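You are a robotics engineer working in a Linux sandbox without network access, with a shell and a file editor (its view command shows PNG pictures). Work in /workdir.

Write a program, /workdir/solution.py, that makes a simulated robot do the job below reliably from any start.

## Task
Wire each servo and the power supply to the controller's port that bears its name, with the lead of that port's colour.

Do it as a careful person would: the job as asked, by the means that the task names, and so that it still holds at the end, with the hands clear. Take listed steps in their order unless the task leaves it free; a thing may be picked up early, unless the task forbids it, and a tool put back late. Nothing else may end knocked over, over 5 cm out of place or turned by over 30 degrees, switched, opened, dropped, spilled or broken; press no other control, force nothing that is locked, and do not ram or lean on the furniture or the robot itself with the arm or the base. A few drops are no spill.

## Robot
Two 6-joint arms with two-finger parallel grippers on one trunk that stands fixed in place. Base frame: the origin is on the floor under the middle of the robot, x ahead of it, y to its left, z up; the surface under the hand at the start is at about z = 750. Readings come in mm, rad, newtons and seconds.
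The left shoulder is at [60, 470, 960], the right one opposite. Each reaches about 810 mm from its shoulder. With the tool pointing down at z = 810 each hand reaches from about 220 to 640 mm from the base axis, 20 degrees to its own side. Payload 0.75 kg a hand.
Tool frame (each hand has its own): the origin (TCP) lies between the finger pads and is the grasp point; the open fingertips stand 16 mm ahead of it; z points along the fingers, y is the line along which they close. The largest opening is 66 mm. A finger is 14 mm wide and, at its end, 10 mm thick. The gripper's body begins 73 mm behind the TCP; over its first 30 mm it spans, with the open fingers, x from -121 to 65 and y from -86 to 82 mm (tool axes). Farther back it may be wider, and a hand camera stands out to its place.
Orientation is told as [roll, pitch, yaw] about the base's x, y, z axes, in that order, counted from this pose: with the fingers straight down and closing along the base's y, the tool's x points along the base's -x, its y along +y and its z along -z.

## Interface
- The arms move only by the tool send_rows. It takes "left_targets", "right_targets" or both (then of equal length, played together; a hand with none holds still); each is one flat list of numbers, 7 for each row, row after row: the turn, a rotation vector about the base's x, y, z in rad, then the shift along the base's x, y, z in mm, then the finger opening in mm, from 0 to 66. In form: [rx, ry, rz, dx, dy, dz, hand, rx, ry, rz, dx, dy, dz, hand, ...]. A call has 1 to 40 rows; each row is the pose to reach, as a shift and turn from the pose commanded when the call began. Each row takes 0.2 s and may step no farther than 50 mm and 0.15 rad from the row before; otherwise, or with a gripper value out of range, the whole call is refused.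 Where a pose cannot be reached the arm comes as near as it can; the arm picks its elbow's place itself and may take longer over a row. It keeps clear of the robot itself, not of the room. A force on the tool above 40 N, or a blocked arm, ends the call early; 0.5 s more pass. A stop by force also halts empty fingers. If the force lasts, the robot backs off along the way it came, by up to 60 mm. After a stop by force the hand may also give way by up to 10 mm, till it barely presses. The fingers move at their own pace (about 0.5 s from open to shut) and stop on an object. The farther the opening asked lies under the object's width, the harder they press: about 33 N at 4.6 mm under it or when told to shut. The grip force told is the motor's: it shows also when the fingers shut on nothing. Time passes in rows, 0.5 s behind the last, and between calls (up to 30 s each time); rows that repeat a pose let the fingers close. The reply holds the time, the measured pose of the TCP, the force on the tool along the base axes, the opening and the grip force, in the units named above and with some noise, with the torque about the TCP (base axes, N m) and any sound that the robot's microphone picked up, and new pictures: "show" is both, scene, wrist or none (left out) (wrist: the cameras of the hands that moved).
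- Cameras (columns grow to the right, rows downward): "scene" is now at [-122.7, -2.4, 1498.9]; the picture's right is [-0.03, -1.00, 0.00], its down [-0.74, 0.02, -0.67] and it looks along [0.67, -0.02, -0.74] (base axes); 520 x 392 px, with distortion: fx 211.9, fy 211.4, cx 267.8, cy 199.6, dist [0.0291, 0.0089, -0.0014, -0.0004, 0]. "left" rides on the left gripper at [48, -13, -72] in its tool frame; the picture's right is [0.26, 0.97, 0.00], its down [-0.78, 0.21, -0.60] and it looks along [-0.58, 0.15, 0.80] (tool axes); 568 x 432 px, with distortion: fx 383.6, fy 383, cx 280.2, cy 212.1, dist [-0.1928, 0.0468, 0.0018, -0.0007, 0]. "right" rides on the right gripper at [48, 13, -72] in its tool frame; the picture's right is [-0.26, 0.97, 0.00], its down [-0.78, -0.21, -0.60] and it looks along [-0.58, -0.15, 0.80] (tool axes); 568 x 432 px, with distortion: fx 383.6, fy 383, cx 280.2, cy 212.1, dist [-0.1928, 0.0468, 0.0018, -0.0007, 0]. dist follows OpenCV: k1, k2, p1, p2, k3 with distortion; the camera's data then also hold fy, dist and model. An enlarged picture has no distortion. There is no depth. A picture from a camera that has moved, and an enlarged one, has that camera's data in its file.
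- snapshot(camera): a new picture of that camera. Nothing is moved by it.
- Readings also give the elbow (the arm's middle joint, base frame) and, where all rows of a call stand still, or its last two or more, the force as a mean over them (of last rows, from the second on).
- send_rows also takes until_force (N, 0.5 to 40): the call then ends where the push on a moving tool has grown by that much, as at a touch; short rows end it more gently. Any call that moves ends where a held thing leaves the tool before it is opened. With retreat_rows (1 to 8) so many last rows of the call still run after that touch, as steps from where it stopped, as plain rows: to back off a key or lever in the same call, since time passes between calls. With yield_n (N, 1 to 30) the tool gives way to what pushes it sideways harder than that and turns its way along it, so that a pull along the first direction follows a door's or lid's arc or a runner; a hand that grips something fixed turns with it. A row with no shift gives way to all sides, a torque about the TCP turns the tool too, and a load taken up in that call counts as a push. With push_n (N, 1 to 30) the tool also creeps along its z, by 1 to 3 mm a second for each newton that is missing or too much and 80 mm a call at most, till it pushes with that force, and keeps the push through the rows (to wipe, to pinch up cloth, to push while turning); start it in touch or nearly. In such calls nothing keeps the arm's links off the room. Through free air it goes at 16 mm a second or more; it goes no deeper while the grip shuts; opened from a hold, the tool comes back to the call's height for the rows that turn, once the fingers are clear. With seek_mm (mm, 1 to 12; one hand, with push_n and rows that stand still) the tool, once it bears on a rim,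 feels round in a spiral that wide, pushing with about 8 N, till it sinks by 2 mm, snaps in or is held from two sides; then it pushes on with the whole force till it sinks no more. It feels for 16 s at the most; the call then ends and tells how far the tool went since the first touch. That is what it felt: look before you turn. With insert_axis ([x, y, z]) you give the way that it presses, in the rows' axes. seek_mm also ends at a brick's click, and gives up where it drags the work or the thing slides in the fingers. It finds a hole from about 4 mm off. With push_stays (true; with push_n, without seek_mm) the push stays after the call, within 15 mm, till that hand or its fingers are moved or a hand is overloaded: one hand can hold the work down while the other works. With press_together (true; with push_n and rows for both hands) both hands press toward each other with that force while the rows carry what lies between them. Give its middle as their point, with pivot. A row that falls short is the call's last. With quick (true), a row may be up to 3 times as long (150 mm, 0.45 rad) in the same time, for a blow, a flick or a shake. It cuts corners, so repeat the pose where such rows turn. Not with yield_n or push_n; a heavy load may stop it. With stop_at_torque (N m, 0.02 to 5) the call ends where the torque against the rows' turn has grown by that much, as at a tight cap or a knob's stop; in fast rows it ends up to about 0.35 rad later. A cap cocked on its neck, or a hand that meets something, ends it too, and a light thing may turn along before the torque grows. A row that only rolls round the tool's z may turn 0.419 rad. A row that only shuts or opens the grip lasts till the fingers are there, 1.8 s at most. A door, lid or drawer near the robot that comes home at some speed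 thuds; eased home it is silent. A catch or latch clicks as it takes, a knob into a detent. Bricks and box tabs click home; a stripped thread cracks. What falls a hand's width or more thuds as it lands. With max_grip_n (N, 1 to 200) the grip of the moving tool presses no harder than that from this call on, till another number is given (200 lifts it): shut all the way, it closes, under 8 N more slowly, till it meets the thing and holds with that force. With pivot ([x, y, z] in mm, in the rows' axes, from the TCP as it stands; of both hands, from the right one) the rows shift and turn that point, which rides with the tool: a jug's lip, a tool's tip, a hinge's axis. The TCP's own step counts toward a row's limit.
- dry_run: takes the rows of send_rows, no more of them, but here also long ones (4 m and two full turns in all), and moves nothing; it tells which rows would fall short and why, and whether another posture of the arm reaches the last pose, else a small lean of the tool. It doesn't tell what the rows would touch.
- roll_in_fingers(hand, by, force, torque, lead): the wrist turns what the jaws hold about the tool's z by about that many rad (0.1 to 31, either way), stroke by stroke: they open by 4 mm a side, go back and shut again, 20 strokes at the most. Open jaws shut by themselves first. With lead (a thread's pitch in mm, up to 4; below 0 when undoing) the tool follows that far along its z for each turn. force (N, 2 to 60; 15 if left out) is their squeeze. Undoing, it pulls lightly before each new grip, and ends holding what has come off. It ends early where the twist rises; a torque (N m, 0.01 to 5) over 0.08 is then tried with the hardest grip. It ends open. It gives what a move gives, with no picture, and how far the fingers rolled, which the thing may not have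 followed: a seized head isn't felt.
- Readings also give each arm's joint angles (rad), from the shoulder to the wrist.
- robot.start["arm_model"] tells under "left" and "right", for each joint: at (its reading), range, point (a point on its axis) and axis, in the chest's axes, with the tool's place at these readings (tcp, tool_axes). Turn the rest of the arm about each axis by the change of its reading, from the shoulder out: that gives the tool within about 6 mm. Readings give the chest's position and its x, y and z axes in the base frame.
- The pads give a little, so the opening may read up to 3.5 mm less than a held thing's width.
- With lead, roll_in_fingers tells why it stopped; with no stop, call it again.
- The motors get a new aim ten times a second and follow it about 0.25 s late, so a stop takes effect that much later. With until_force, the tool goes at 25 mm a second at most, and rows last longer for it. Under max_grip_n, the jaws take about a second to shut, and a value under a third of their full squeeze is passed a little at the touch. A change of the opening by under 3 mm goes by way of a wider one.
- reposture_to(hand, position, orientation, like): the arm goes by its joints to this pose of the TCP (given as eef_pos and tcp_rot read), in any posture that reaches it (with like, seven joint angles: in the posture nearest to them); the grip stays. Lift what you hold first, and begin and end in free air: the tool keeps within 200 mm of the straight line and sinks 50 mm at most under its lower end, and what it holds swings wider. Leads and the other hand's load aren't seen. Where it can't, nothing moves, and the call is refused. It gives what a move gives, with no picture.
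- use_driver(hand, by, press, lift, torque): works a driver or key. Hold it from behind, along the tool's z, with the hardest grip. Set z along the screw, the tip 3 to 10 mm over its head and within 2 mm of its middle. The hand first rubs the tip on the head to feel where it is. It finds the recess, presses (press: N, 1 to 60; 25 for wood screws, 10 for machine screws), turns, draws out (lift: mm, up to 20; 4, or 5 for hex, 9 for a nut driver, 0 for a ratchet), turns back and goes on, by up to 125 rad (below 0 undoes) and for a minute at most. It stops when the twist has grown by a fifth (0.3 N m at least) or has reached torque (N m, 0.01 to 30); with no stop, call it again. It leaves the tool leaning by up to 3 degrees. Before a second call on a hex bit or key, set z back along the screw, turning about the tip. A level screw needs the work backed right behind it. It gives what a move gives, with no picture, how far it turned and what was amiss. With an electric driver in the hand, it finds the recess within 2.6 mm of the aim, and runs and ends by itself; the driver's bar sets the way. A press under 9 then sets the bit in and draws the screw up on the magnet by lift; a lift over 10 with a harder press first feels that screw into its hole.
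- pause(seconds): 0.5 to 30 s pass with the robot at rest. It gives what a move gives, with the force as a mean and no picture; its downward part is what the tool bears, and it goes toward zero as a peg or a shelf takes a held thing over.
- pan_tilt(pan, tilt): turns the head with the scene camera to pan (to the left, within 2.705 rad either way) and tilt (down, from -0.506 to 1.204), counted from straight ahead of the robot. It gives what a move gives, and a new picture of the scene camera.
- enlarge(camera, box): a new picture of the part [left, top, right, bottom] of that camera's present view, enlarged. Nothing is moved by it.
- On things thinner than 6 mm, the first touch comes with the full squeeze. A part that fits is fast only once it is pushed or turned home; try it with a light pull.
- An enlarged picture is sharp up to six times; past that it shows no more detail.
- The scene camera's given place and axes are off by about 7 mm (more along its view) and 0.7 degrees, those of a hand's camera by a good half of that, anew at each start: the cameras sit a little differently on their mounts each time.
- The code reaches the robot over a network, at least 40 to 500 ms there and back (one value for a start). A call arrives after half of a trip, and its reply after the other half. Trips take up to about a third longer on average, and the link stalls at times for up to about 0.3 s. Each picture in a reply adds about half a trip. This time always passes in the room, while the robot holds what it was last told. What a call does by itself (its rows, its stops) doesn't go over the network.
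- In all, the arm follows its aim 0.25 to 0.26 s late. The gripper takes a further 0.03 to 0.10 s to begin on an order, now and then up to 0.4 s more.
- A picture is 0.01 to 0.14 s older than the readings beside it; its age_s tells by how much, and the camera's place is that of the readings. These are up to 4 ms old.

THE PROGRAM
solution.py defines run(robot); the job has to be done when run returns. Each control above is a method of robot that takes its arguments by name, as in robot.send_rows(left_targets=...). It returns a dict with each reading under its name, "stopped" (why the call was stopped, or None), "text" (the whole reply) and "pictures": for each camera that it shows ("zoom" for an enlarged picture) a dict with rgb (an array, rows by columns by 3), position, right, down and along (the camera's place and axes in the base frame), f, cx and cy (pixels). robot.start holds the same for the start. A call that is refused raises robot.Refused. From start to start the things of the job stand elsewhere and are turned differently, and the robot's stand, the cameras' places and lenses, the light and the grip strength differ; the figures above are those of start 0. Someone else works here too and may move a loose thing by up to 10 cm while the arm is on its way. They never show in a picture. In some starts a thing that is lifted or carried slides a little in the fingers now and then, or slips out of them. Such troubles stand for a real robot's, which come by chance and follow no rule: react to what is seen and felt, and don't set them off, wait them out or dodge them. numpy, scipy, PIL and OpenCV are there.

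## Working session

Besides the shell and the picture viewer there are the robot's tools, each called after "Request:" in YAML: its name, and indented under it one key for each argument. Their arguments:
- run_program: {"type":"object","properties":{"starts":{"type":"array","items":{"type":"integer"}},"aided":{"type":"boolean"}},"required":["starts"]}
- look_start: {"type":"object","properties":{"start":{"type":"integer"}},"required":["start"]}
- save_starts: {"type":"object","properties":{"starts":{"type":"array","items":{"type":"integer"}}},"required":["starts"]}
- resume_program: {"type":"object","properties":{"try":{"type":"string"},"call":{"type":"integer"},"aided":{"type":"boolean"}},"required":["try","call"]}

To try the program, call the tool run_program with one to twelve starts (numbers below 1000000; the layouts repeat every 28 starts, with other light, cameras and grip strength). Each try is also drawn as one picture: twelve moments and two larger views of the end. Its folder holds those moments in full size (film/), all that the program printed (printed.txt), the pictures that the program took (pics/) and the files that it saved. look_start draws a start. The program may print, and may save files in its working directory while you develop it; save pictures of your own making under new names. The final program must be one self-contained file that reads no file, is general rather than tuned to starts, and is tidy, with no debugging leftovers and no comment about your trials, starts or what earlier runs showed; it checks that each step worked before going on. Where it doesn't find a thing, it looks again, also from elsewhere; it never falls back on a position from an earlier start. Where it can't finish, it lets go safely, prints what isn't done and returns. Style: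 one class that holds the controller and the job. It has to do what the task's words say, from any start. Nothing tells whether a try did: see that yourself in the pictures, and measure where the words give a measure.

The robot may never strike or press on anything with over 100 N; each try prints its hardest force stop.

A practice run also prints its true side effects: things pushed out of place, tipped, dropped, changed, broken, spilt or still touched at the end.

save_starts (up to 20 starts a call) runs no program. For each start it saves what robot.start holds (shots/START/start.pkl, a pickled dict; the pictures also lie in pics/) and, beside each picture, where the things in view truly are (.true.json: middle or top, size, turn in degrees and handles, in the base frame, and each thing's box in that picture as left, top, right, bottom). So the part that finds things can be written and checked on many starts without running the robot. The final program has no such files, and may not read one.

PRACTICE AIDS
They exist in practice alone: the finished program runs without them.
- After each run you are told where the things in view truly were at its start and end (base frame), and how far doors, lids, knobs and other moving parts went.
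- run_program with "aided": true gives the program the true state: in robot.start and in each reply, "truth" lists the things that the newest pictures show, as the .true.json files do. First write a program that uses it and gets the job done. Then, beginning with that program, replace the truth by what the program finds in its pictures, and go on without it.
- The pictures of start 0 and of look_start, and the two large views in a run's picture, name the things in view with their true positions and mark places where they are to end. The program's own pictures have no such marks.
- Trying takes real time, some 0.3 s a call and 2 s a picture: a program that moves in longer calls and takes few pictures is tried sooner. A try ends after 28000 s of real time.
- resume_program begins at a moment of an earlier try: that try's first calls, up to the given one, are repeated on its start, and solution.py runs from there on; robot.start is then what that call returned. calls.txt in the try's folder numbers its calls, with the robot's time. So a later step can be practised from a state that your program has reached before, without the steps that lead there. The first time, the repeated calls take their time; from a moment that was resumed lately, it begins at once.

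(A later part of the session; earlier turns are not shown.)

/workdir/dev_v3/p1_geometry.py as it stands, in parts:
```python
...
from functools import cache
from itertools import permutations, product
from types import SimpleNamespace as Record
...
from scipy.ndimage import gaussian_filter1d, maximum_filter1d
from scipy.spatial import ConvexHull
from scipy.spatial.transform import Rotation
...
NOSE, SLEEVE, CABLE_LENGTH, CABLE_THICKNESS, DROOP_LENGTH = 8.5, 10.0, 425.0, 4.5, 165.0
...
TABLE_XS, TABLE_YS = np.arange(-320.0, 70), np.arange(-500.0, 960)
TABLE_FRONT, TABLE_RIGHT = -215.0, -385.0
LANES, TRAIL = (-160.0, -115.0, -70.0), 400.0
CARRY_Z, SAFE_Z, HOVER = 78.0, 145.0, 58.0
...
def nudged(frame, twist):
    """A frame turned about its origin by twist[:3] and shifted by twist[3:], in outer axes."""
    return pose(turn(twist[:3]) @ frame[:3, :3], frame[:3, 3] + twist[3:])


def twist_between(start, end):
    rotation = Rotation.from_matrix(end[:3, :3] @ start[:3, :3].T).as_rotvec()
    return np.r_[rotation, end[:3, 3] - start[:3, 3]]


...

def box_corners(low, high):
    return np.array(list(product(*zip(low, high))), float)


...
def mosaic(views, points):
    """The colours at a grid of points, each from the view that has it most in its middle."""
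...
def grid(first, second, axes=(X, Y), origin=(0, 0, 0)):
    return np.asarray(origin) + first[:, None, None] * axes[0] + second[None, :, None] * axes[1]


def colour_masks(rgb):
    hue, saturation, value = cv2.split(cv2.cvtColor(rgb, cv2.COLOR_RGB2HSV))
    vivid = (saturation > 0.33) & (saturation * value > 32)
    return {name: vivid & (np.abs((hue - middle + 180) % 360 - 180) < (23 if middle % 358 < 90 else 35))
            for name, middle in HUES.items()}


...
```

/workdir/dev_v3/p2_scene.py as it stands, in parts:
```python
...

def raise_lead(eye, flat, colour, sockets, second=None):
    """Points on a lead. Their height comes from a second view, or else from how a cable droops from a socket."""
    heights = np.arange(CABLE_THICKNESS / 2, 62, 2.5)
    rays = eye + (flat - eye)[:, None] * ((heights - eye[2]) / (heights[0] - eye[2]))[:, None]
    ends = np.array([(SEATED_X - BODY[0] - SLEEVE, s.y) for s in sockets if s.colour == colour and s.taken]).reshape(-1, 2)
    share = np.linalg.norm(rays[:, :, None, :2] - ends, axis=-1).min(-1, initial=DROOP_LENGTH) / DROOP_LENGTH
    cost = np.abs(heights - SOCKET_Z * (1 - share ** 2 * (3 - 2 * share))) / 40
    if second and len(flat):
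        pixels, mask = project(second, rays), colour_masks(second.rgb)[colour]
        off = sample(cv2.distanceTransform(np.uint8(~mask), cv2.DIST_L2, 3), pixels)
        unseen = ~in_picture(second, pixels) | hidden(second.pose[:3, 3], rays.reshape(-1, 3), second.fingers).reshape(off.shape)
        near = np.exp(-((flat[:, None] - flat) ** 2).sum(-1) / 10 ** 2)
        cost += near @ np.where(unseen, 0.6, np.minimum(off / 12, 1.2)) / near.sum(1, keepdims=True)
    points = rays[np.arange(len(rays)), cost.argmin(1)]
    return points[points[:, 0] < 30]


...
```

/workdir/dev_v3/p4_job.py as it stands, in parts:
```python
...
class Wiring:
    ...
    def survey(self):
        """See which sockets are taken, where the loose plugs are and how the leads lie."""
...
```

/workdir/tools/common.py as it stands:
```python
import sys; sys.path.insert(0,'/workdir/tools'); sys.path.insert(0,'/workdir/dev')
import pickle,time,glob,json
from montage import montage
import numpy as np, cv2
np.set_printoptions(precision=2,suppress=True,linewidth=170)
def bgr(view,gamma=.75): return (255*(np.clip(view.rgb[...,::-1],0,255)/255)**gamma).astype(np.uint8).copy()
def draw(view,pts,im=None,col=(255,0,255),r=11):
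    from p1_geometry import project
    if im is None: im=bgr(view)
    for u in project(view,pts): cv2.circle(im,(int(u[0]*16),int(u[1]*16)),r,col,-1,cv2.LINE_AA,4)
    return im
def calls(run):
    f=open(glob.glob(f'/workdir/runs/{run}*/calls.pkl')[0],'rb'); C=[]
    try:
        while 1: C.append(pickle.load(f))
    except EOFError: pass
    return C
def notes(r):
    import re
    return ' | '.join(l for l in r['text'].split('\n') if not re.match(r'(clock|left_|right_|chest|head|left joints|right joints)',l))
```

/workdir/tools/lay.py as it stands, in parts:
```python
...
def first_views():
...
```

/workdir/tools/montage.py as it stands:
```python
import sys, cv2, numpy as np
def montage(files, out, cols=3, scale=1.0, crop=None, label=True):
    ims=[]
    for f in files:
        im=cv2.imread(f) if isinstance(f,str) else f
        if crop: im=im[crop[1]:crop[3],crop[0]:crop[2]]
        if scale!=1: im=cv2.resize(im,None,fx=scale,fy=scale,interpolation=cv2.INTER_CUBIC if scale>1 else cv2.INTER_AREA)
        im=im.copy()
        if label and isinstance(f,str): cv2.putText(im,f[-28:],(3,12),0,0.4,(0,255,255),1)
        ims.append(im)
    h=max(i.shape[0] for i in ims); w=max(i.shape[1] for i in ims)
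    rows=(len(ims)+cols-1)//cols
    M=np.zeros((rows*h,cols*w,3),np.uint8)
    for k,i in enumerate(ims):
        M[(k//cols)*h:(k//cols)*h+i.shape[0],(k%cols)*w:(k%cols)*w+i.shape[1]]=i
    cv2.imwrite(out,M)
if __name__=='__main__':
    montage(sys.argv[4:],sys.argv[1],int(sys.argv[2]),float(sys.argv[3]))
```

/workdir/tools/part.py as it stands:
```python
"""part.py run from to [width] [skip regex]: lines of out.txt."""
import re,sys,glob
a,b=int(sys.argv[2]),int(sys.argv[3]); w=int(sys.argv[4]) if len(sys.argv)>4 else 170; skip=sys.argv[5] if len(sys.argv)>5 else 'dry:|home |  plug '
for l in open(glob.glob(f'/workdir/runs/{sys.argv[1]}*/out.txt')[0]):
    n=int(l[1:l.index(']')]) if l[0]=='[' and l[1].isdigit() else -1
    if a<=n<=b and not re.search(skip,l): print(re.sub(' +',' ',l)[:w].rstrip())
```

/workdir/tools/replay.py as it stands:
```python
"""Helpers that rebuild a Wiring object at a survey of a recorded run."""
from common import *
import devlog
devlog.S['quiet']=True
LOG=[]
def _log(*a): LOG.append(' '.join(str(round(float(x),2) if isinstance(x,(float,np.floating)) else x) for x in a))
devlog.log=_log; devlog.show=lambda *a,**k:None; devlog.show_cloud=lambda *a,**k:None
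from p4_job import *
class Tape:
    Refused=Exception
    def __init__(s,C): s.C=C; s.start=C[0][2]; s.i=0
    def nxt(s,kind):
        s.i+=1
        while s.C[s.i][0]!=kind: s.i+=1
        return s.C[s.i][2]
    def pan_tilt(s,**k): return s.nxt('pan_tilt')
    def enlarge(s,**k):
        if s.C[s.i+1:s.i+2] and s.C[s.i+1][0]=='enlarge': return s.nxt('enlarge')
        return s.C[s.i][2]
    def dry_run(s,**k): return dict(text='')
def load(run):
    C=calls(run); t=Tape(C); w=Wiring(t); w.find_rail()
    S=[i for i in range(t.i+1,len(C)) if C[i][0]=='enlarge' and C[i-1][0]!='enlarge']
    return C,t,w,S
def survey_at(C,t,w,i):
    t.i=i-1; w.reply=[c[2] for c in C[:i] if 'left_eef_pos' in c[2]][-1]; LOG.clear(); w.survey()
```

View /workdir/view/m.png

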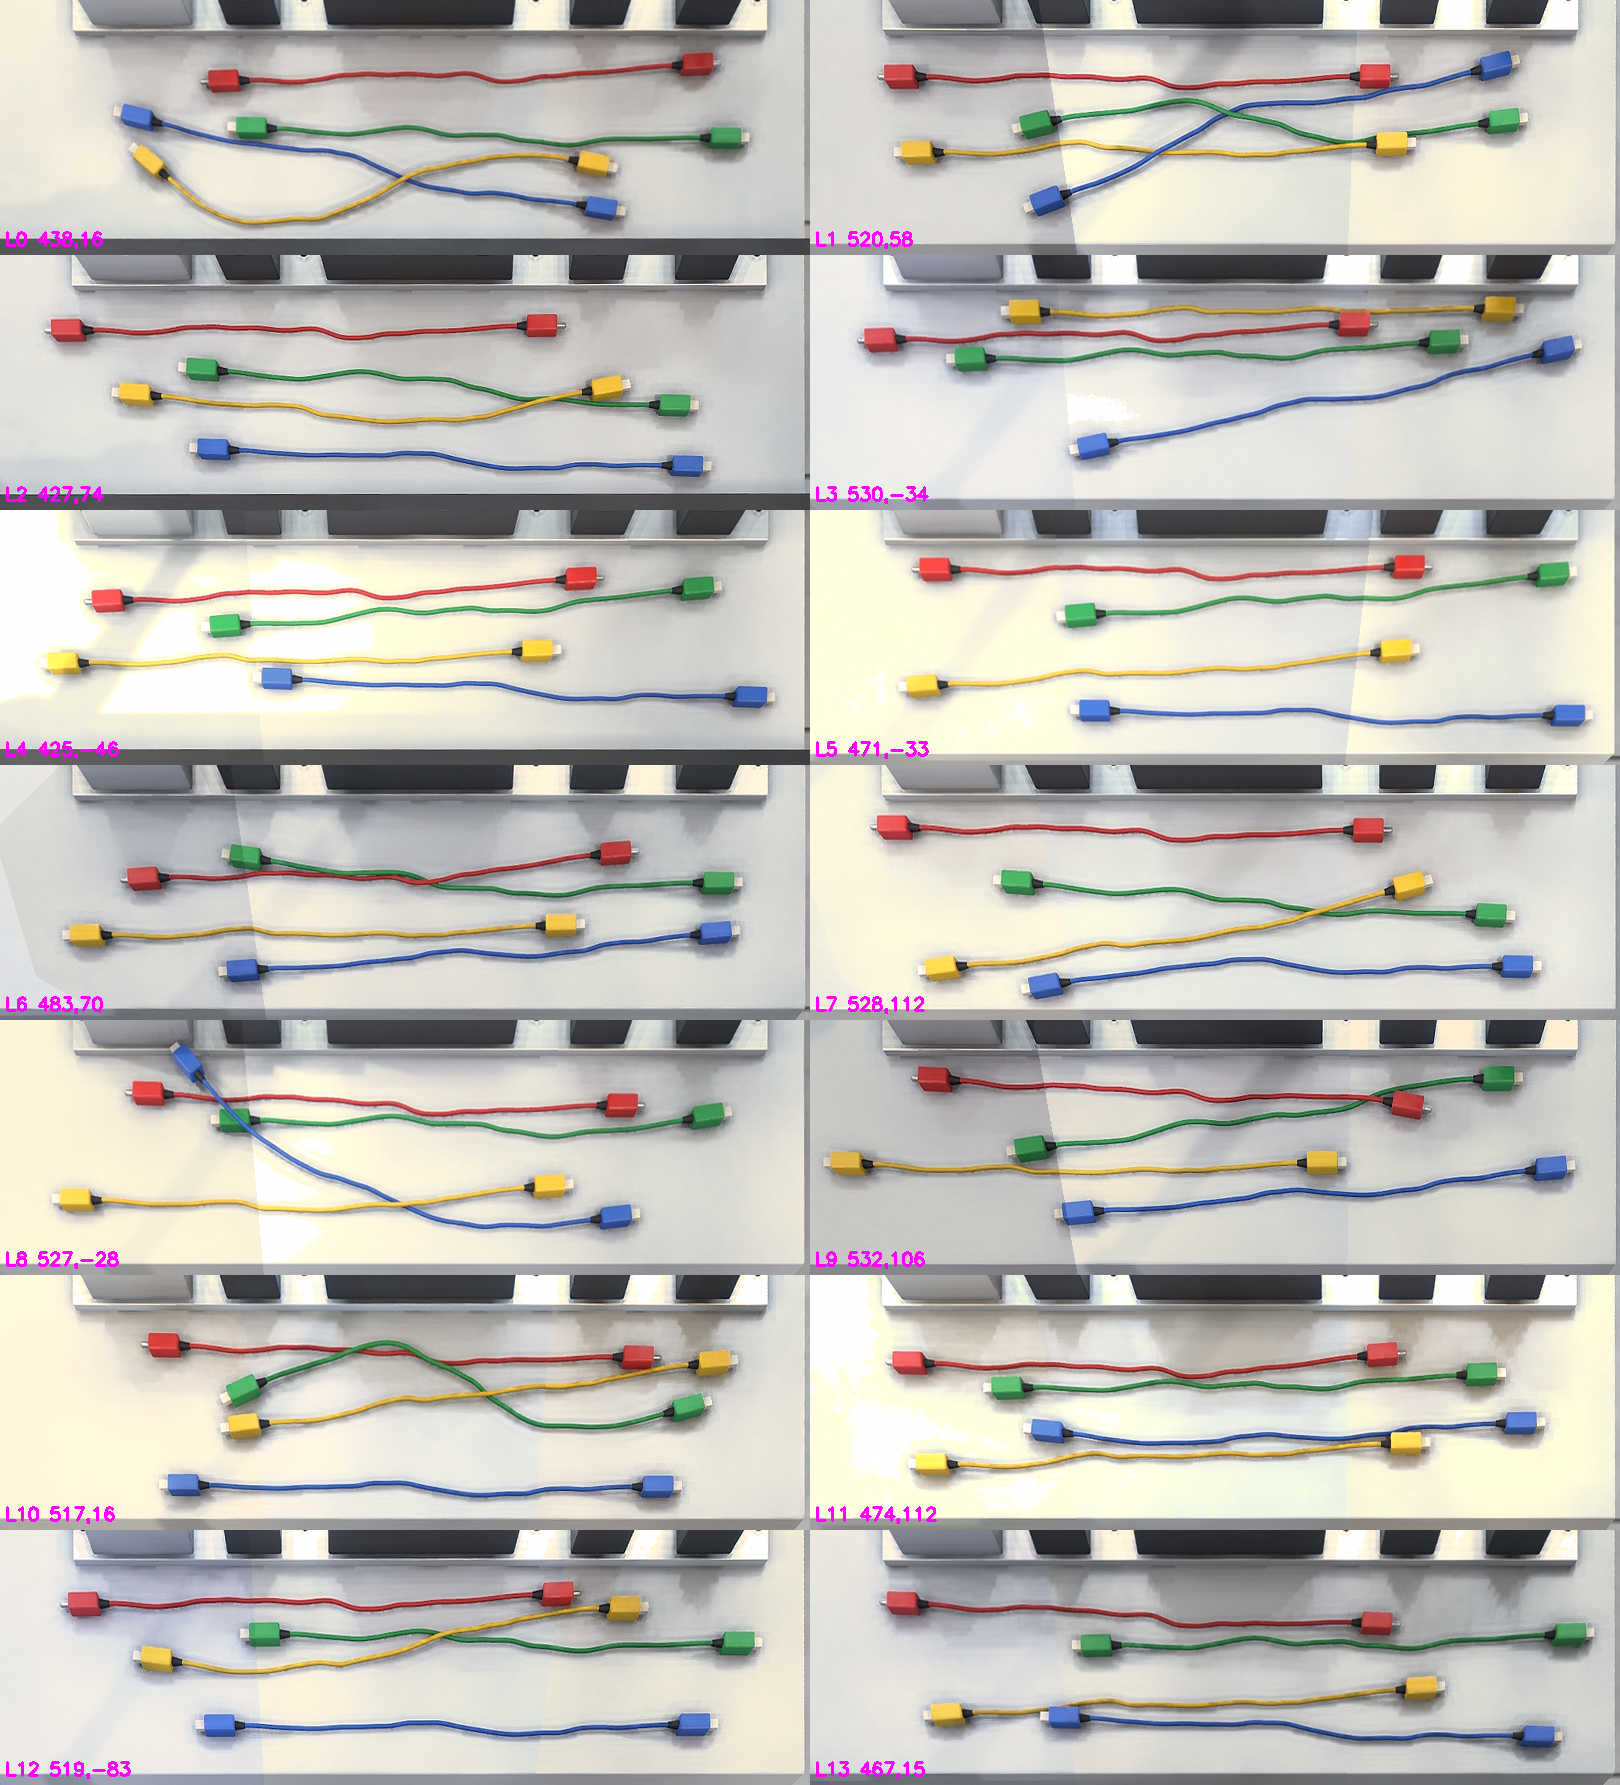

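View /workdir/view/m2.png

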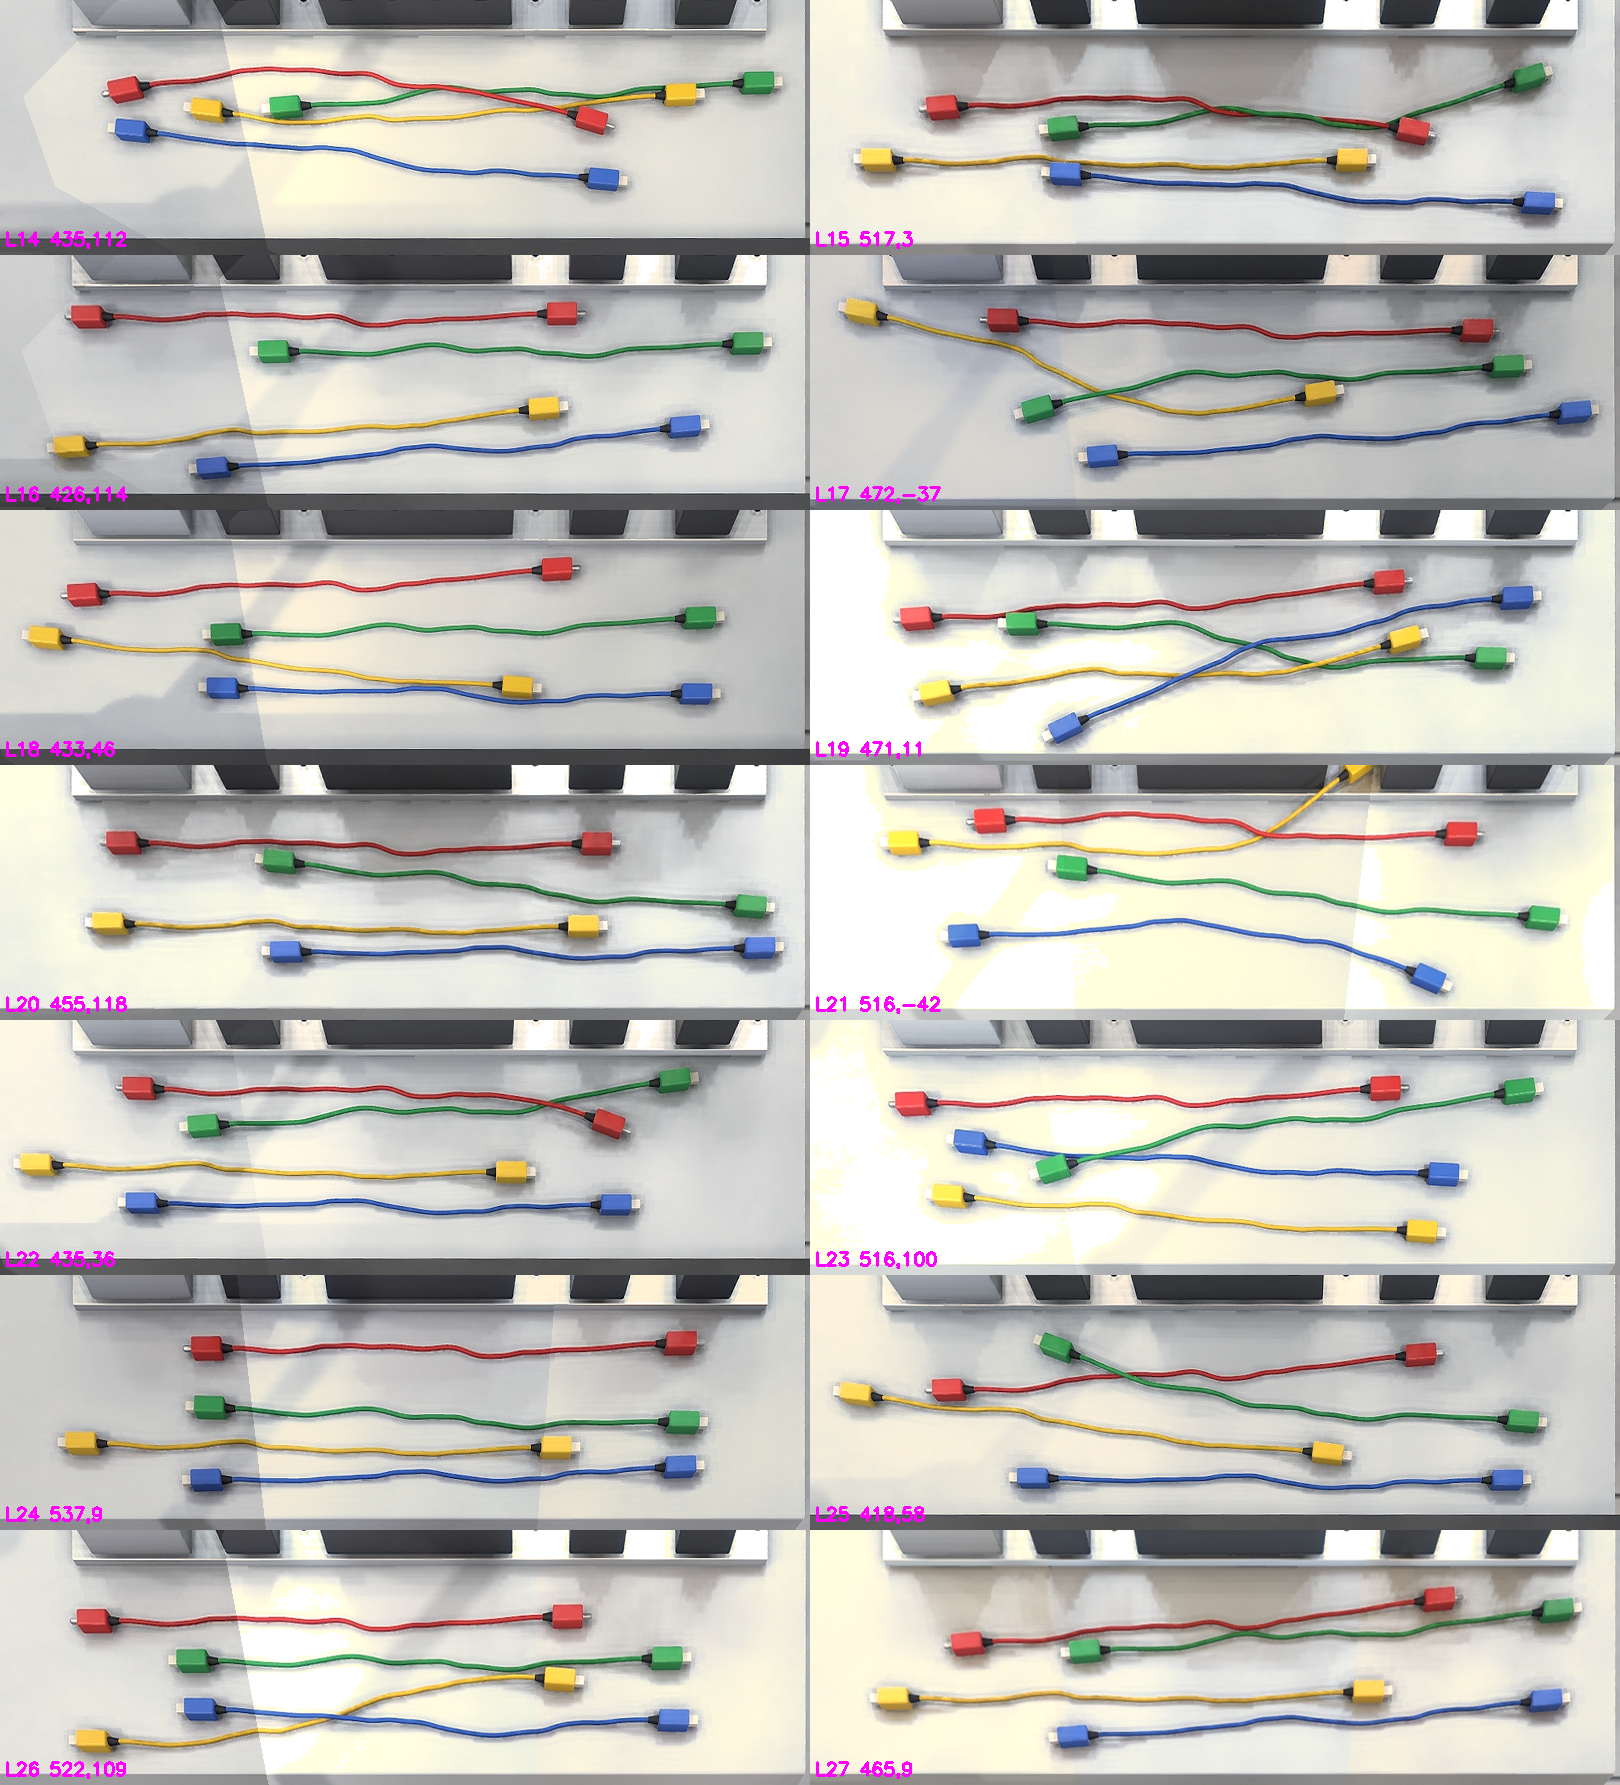

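```bash
cd /workdir/tools; python3 - <<'E'
from common import *
ims=[]
for s in (4201,4217,4221,4222,4214,4210):
    F=sorted(glob.glob(f'/workdir/runs/018_start{s}/dbg/*survey.jpg'),key=lambda f:int(f.split('/')[-1].split('_')[0]))
    ims+=[cv2.imread(f)[30:300] for f in F[1:4]]
montage(ims,'/workdir/view/m.png',3,.42)
E
```

```text
(no output)
```

View /workdir/view/m.png

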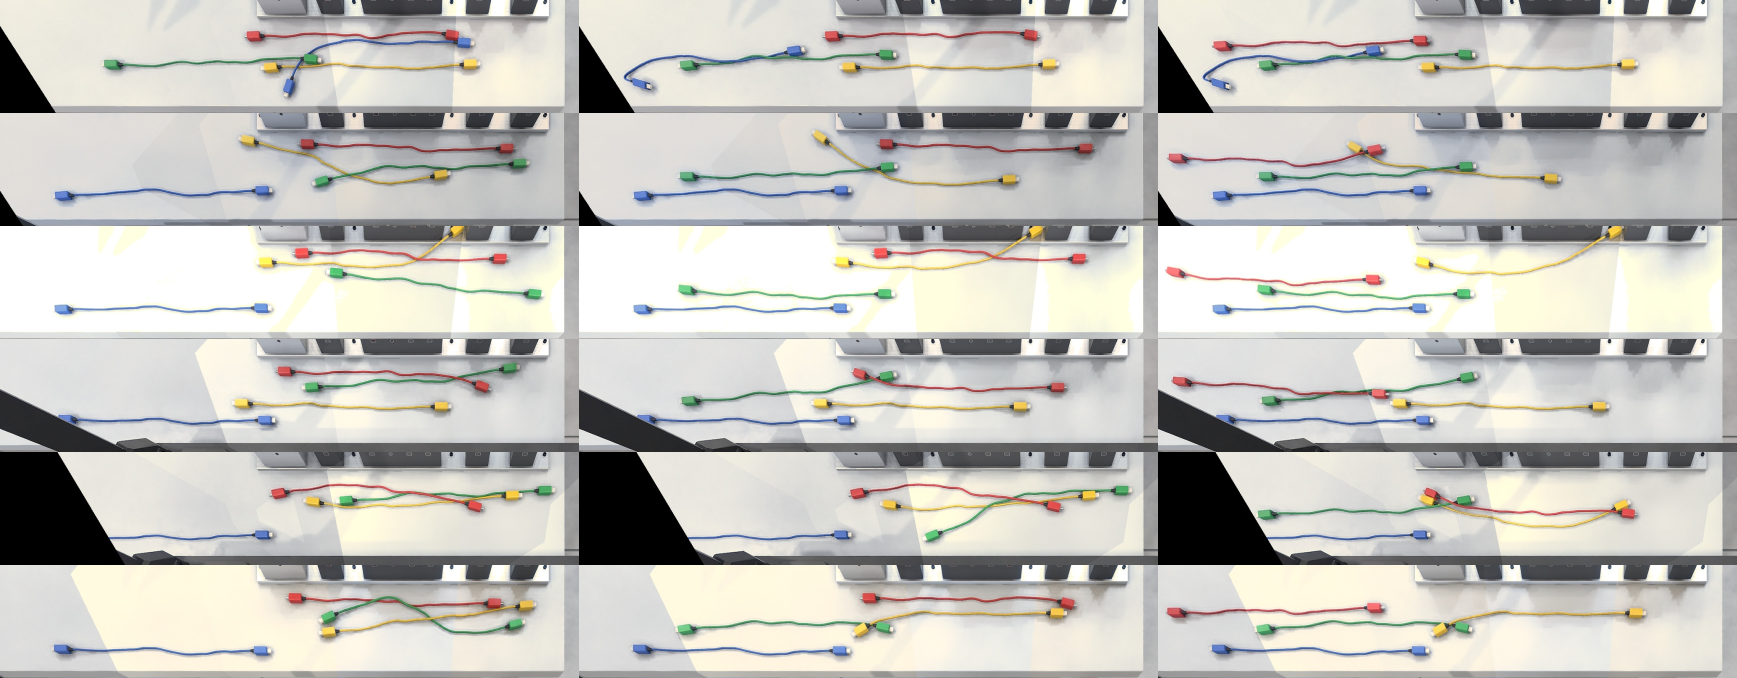

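```bash
cd /workdir/tools; python3 part.py 018_start4201 86 128 190 | head -40; python3 part.py 018_start4201 715 735 190 | tail -12; python3 - <<'E'
from common import *
C=calls('018_start4201')
for i in list(range(92,116))+list(range(720,735)):
    k,kw,r=C[i]
    if k=='send_rows': print(i,r['left_eef_pos'],r['left_tcp_rot'],r['left_joint angles'])
E
```

```text
[90] option move_plug blue [-169.9 269.5] left (0, 0, 30, 0, False) 4.61
[91] option move_plug red [-49.7 352.2] left (-12, 0, 0, 1, False) 4.75
[91] STEP move_plug left blue [-169.9 269.5 6.5] -> 165.6 (0, 0, 30, 0, False) 4.61 t 148.4
[92] go left [-169.9 269.5 145. ] n 0 miss [ 1.8 -1.8 -0.2 5.3 -5. -11.6] F [-4.2, 2.6, 1.0]
[93] go left [-169.9 269.5 77.3] n 0 miss [ 0.3 0.5 0.5 -3.9 2.4 -2.9] F [1.4, -0.6, 3.3]
[95] see blue [-172.1 269.6 7.3] [ 0.6 1.7 159.8] 78 1.0
[96] option move_plug blue [-172.1 269.6] left (0, 0, 30, 0, False) 4.62
[97] go left [-172.1 269.6 78.1] n 0 miss [-0.2 -0.1 -0.4 0.3 -0.2 2.7] F [2.6, -1.0, 0.5]
[97] DO move_plug left blue [-172.1 269.6 7.3] -> 165.6 (0, 0, 30, 0, False) 4.62
[99] run_up left [-172.1 269.6 35.1] gain 1 miss [-0.1 0.1 0.1 -0. -0.5 0. ] F [0.3, 0.0, 2.0]
[101] see blue [-171.9 269.8 7.4] [ 0. 1.7 159.8] 75 1.0
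[102] go left [-171.9 269.8 20.2] n 0 miss [0. 0.1 0.1 0.1 0. 0.1] F [1.0, -0.7, 2.2]
[103] closed 14.8 before [ 0.1 -0. 12.7] [ 0. 1.6 -29.9]
[105] go left [-172.4 270. 49.6] n 1 miss [-0. -0.4 -0.1 0.1 0.1 -0.6] F [2.3, -0.8, -4.3]
[107] held [ 2.1 -0. 12.5] [-0. 1.1 -0.5] 50 1.0 at [-170.3 270.2 37.9] w 14.8
[722] lay down at [-160. 800. 8.5] [ 0. 0. -80.6] tool [-159.7 798.1 21. ] 11.39
[723] go left [-172.3 269.9 51.5] n 0 miss [ 0.3 0.9 0.2 -3.3 0.8 -3.9] F [-0.7, 0.2, -1.8]
[724] go left [-159.7 445. 51.5] n 0 miss [-0.9 -0.4 0.3 1. 3.3 -2.4] F [-3.4, -0.8, -0.6]
[725] go left [-159.7 798.1 51.5] n 0 miss [ 0.8 -0. -0.5 -2.6 3.9 3.5] F [-3.7, -6.6, 0.9]
[726] go left [-159.7 798.1 36. ] n 0 miss [ 0.3 0.4 -0. -1.8 -1.1 -2.2] F [-0.8, -2.0, 1.7]
[728] go left [-159.7 798.1 21. ] n 1 miss [-0.3 0. 0.2 0.9 -1.4 0. ] F [-0.5, -0.9, 1.7]
92 [344.6, 332.4, 907.8] [0.066, -0.08, -2.861] [0.386, 0.007, 0.0, 2.1, 0.115, 1.059, -2.531]
93 [355.2, 326.3, 831.2] [0.044, -0.029, -2.859] [0.422, 0.19, 0.0, 2.168, 0.073, 0.778, -2.487]
97 [348.8, 328.9, 826.4] [0.035, -0.035, -2.869] [0.424, 0.19, 0.0, 2.19, 0.07, 0.766, -2.496]
98 [350.0, 328.4, 789.2] [0.038, -0.026, -2.878] [0.426, 0.293, 0.0, 2.213, 0.077, 0.632, -2.513]
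99 [350.1, 330.3, 785.9] [0.031, -0.027, -2.871] [0.424, 0.302, 0.0, 2.215, 0.07, 0.625, -2.503]
102 [350.5, 330.4, 770.9] [0.031, -0.027, -2.871] [0.422, 0.349, 0.0, 2.215, 0.073, 0.579, -2.512]
103 [350.1, 330.6, 770.4] [0.029, -0.028, -2.868] [0.422, 0.349, 0.0, 2.215, 0.073, 0.579, -2.506]
104 [344.6, 332.0, 791.8] [0.021, -0.049, -2.869] [0.422, 0.283, 0.0, 2.215, 0.075, 0.668, -2.508]
105 [349.3, 329.7, 801.1] [0.031, -0.038, -2.871] [0.422, 0.262, 0.0, 2.203, 0.075, 0.688, -2.508]
723 [352.8, 328.8, 806.3] [0.042, -0.023, -2.875] [0.421, 0.248, 0.0, 2.199, 0.072, 0.688, -2.51]
724 [364.6, 500.7, 804.4] [-0.014, -0.047, -1.304] [-0.133, 0.216, 0.0, 2.262, 0.079, 0.672, -1.499]
725 [367.2, 854.2, 798.4] [0.028, -0.084, -1.311] [-0.93, 0.705, 0.0, 1.4, 0.094, 1.07, -2.286]
726 [366.3, 859.4, 788.6] [0.037, -0.077, -1.318] [-0.937, 0.726, 0.0, 1.396, 0.096, 1.04, -2.304]
727 [363.1, 860.8, 771.8] [0.031, -0.059, -1.319] [-0.937, 0.752, 0.0, 1.412, 0.079, 0.993, -2.3]
728 [363.5, 859.9, 771.3] [0.032, -0.064, -1.319] [-0.937, 0.752, 0.0, 1.412, 0.082, 0.995, -2.302]
729 [364.1, 859.2, 770.9] [0.033, -0.068, -1.316] [-0.937, 0.752, 0.0, 1.412, 0.087, 0.997, -2.3]
730 [360.8, 854.3, 777.7] [0.012, -0.089, -1.316] [-0.937, 0.74, 0.0, 1.412, 0.087, 1.038, -2.3]
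731 [363.6, 860.8, 821.2] [0.026, -0.066, -1.325] [-0.937, 0.668, 0.0, 1.381, 0.075, 1.115, -2.297]
732 [357.0, 861.9, 893.9] [0.026, -0.071, -1.326] [-0.951, 0.56, 0.0, 1.312, 0.073, 1.293, -2.299]
733 [262.9, 805.6, 1020.1] [0.011, 0.043, -0.01] [-1.005, 0.126, 0.0, 1.548, -0.044, 1.482, -1.012]
```

```bash
cd /workdir; python3 - <<'E'
import re
def sub(f,a,b,n=1):
    s=open(f).read(); assert s.count(a)>=1,(f,a); assert n!=1 or s.count(a)==1,(f,a,s.count(a)); open(f,'w').write(s.replace(a,b))
p1,p2,p3,p4=['dev/p1_geometry.py','dev/p2_scene.py','dev/p3_arm.py','dev/p4_job.py']
sub(p1,"from itertools import permutations, product","from itertools import combinations, permutations, product")
sub(p1,"from scipy.spatial import ConvexHull","from scipy.spatial import ConvexHull, KDTree")
sub(p1,"LANES, TRAIL = (-160.0, -115.0, -70.0), 400.0","LANES, BERTH_Y = (-155.0, -105.0, -55.0), 905.0")
sub(p1,'''def box_corners(''','''def path_through(poses):
    """Poses at most 25 mm and 5 degrees apart on the straight ways from each of these to the next."""
    path = []
    for start, end in zip(poses, poses[1:]):
        twist = twist_between(start, end)
        count = int(max(np.linalg.norm(twist[:3]) / np.radians(5), np.linalg.norm(twist[3:]) / 25)) + 1
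        path += [nudged(start, twist * (k + 1) / count) for k in range(count)]
    return path


def box_corners(''')
sub(p2,'''def raise_lead(''','''def find_crossings(views):
    """Pairs of an upper and a lower lead: the upper one fills a gap in the lower one."""
    masks, crossings = colour_masks(mosaic(views, grid(TABLE_XS[TABLE_XS < 10], TABLE_YS, origin=CABLE_THICKNESS * Z))), set()
    for lower, mask in masks.items():
        _, labels, sizes, _ = cv2.connectedComponentsWithStats(np.uint8(mask))
        pieces = [np.argwhere(labels == k) for k in np.flatnonzero(sizes[:, cv2.CC_STAT_AREA] > 40)[1:]]
        for first, second in combinations(pieces, 2):
            gaps, nearest = KDTree(first).query(second)
            if gaps.min() < 45:
                bridge = np.linspace(first[nearest[gaps.argmin()]], second[gaps.argmin()], 20).round().astype(int)
                crossings |= {(upper, lower) for upper in masks if upper != lower and masks[upper][tuple(bridge.T)].mean() > 0.3}
    return crossings


def raise_lead(''')
E
cd tools; cat > t26.py <<'E'
from lay import *
V=first_views()
for L,r in V.items():
    t=time.time(); c=find_crossings(r.views); print(L,sorted(a[0]+'>'+b[0] for a,b in c),'%.1f'%(time.time()-t),end=' | ')
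E
python3 t26.py
```

```text
0 ['y>b'] 0.8 | 1 ['b>y', 'g>b', 'y>g'] 0.4 | 2 ['y>g'] 0.3 | 3 [] 0.4 | 4 [] 0.4 | 5 [] 0.4 | 6 ['r>g'] 0.4 | 7 ['y>g'] 0.4 | 8 ['b>g', 'b>r', 'y>b'] 0.4 | 9 ['r>g'] 0.4 | 10 ['g>r', 'y>g'] 0.4 | 11 [] 0.4 | 12 ['y>g'] 0.4 | 13 [] 0.4 | 14 ['r>y', 'y>g'] 0.4 | 15 ['r>g'] 0.4 | 16 [] 0.4 | 17 ['g>y'] 0.4 | 18 [] 0.4 | 19 ['b>g', 'b>y', 'y>g'] 0.4 | 20 [] 0.4 | 21 ['r>y'] 0.4 | 22 ['r>g'] 0.4 | 23 ['g>b'] 0.4 | 24 [] 0.4 | 25 ['g>r'] 0.4 | 26 ['b>y'] 0.4 | 27 [] 0.4 | 
```

```bash
cd /workdir; sed -i 's/if gaps.min() < 45:/if gaps.min() < 70:/' dev/p2_scene.py; cd tools; python3 t26.py; python3 - <<'E'
from lay import *
V=first_views(); ims=[]
for L in (14,15,1,6):
    m=mosaic(V[L].views,grid(np.arange(-40,-140,-.33),np.arange(230,-270,-.33),origin=3*Z)); ims.append((255*(m[...,::-1]/255)**.9).astype(np.uint8).copy())
montage(ims,'/workdir/view/m.png',1,.8)
E
```

```text
0 ['y>b'] 0.9 | 1 ['b>y', 'g>b', 'y>g'] 0.4 | 2 ['y>g'] 0.4 | 3 [] 0.4 | 4 [] 0.4 | 5 [] 0.4 | 6 ['r>g'] 0.4 | 7 ['y>g'] 0.4 | 8 ['b>g', 'b>r', 'y>b'] 0.4 | 9 ['r>g'] 0.4 | 10 ['g>r', 'y>g'] 0.4 | 11 [] 0.4 | 12 ['y>g'] 0.4 | 13 [] 0.4 | 14 ['r>g', 'r>y', 'y>g'] 0.5 | 15 ['g>r', 'r>g'] 0.4 | 16 [] 0.4 | 17 ['g>y'] 0.4 | 18 [] 0.5 | 19 ['b>g', 'b>y', 'y>g'] 0.4 | 20 [] 0.4 | 21 ['r>y'] 0.4 | 22 ['r>g'] 0.4 | 23 ['g>b'] 0.4 | 24 [] 0.4 | 25 ['g>r'] 0.4 | 26 ['b>y'] 0.4 | 27 [] 0.4 | 
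```

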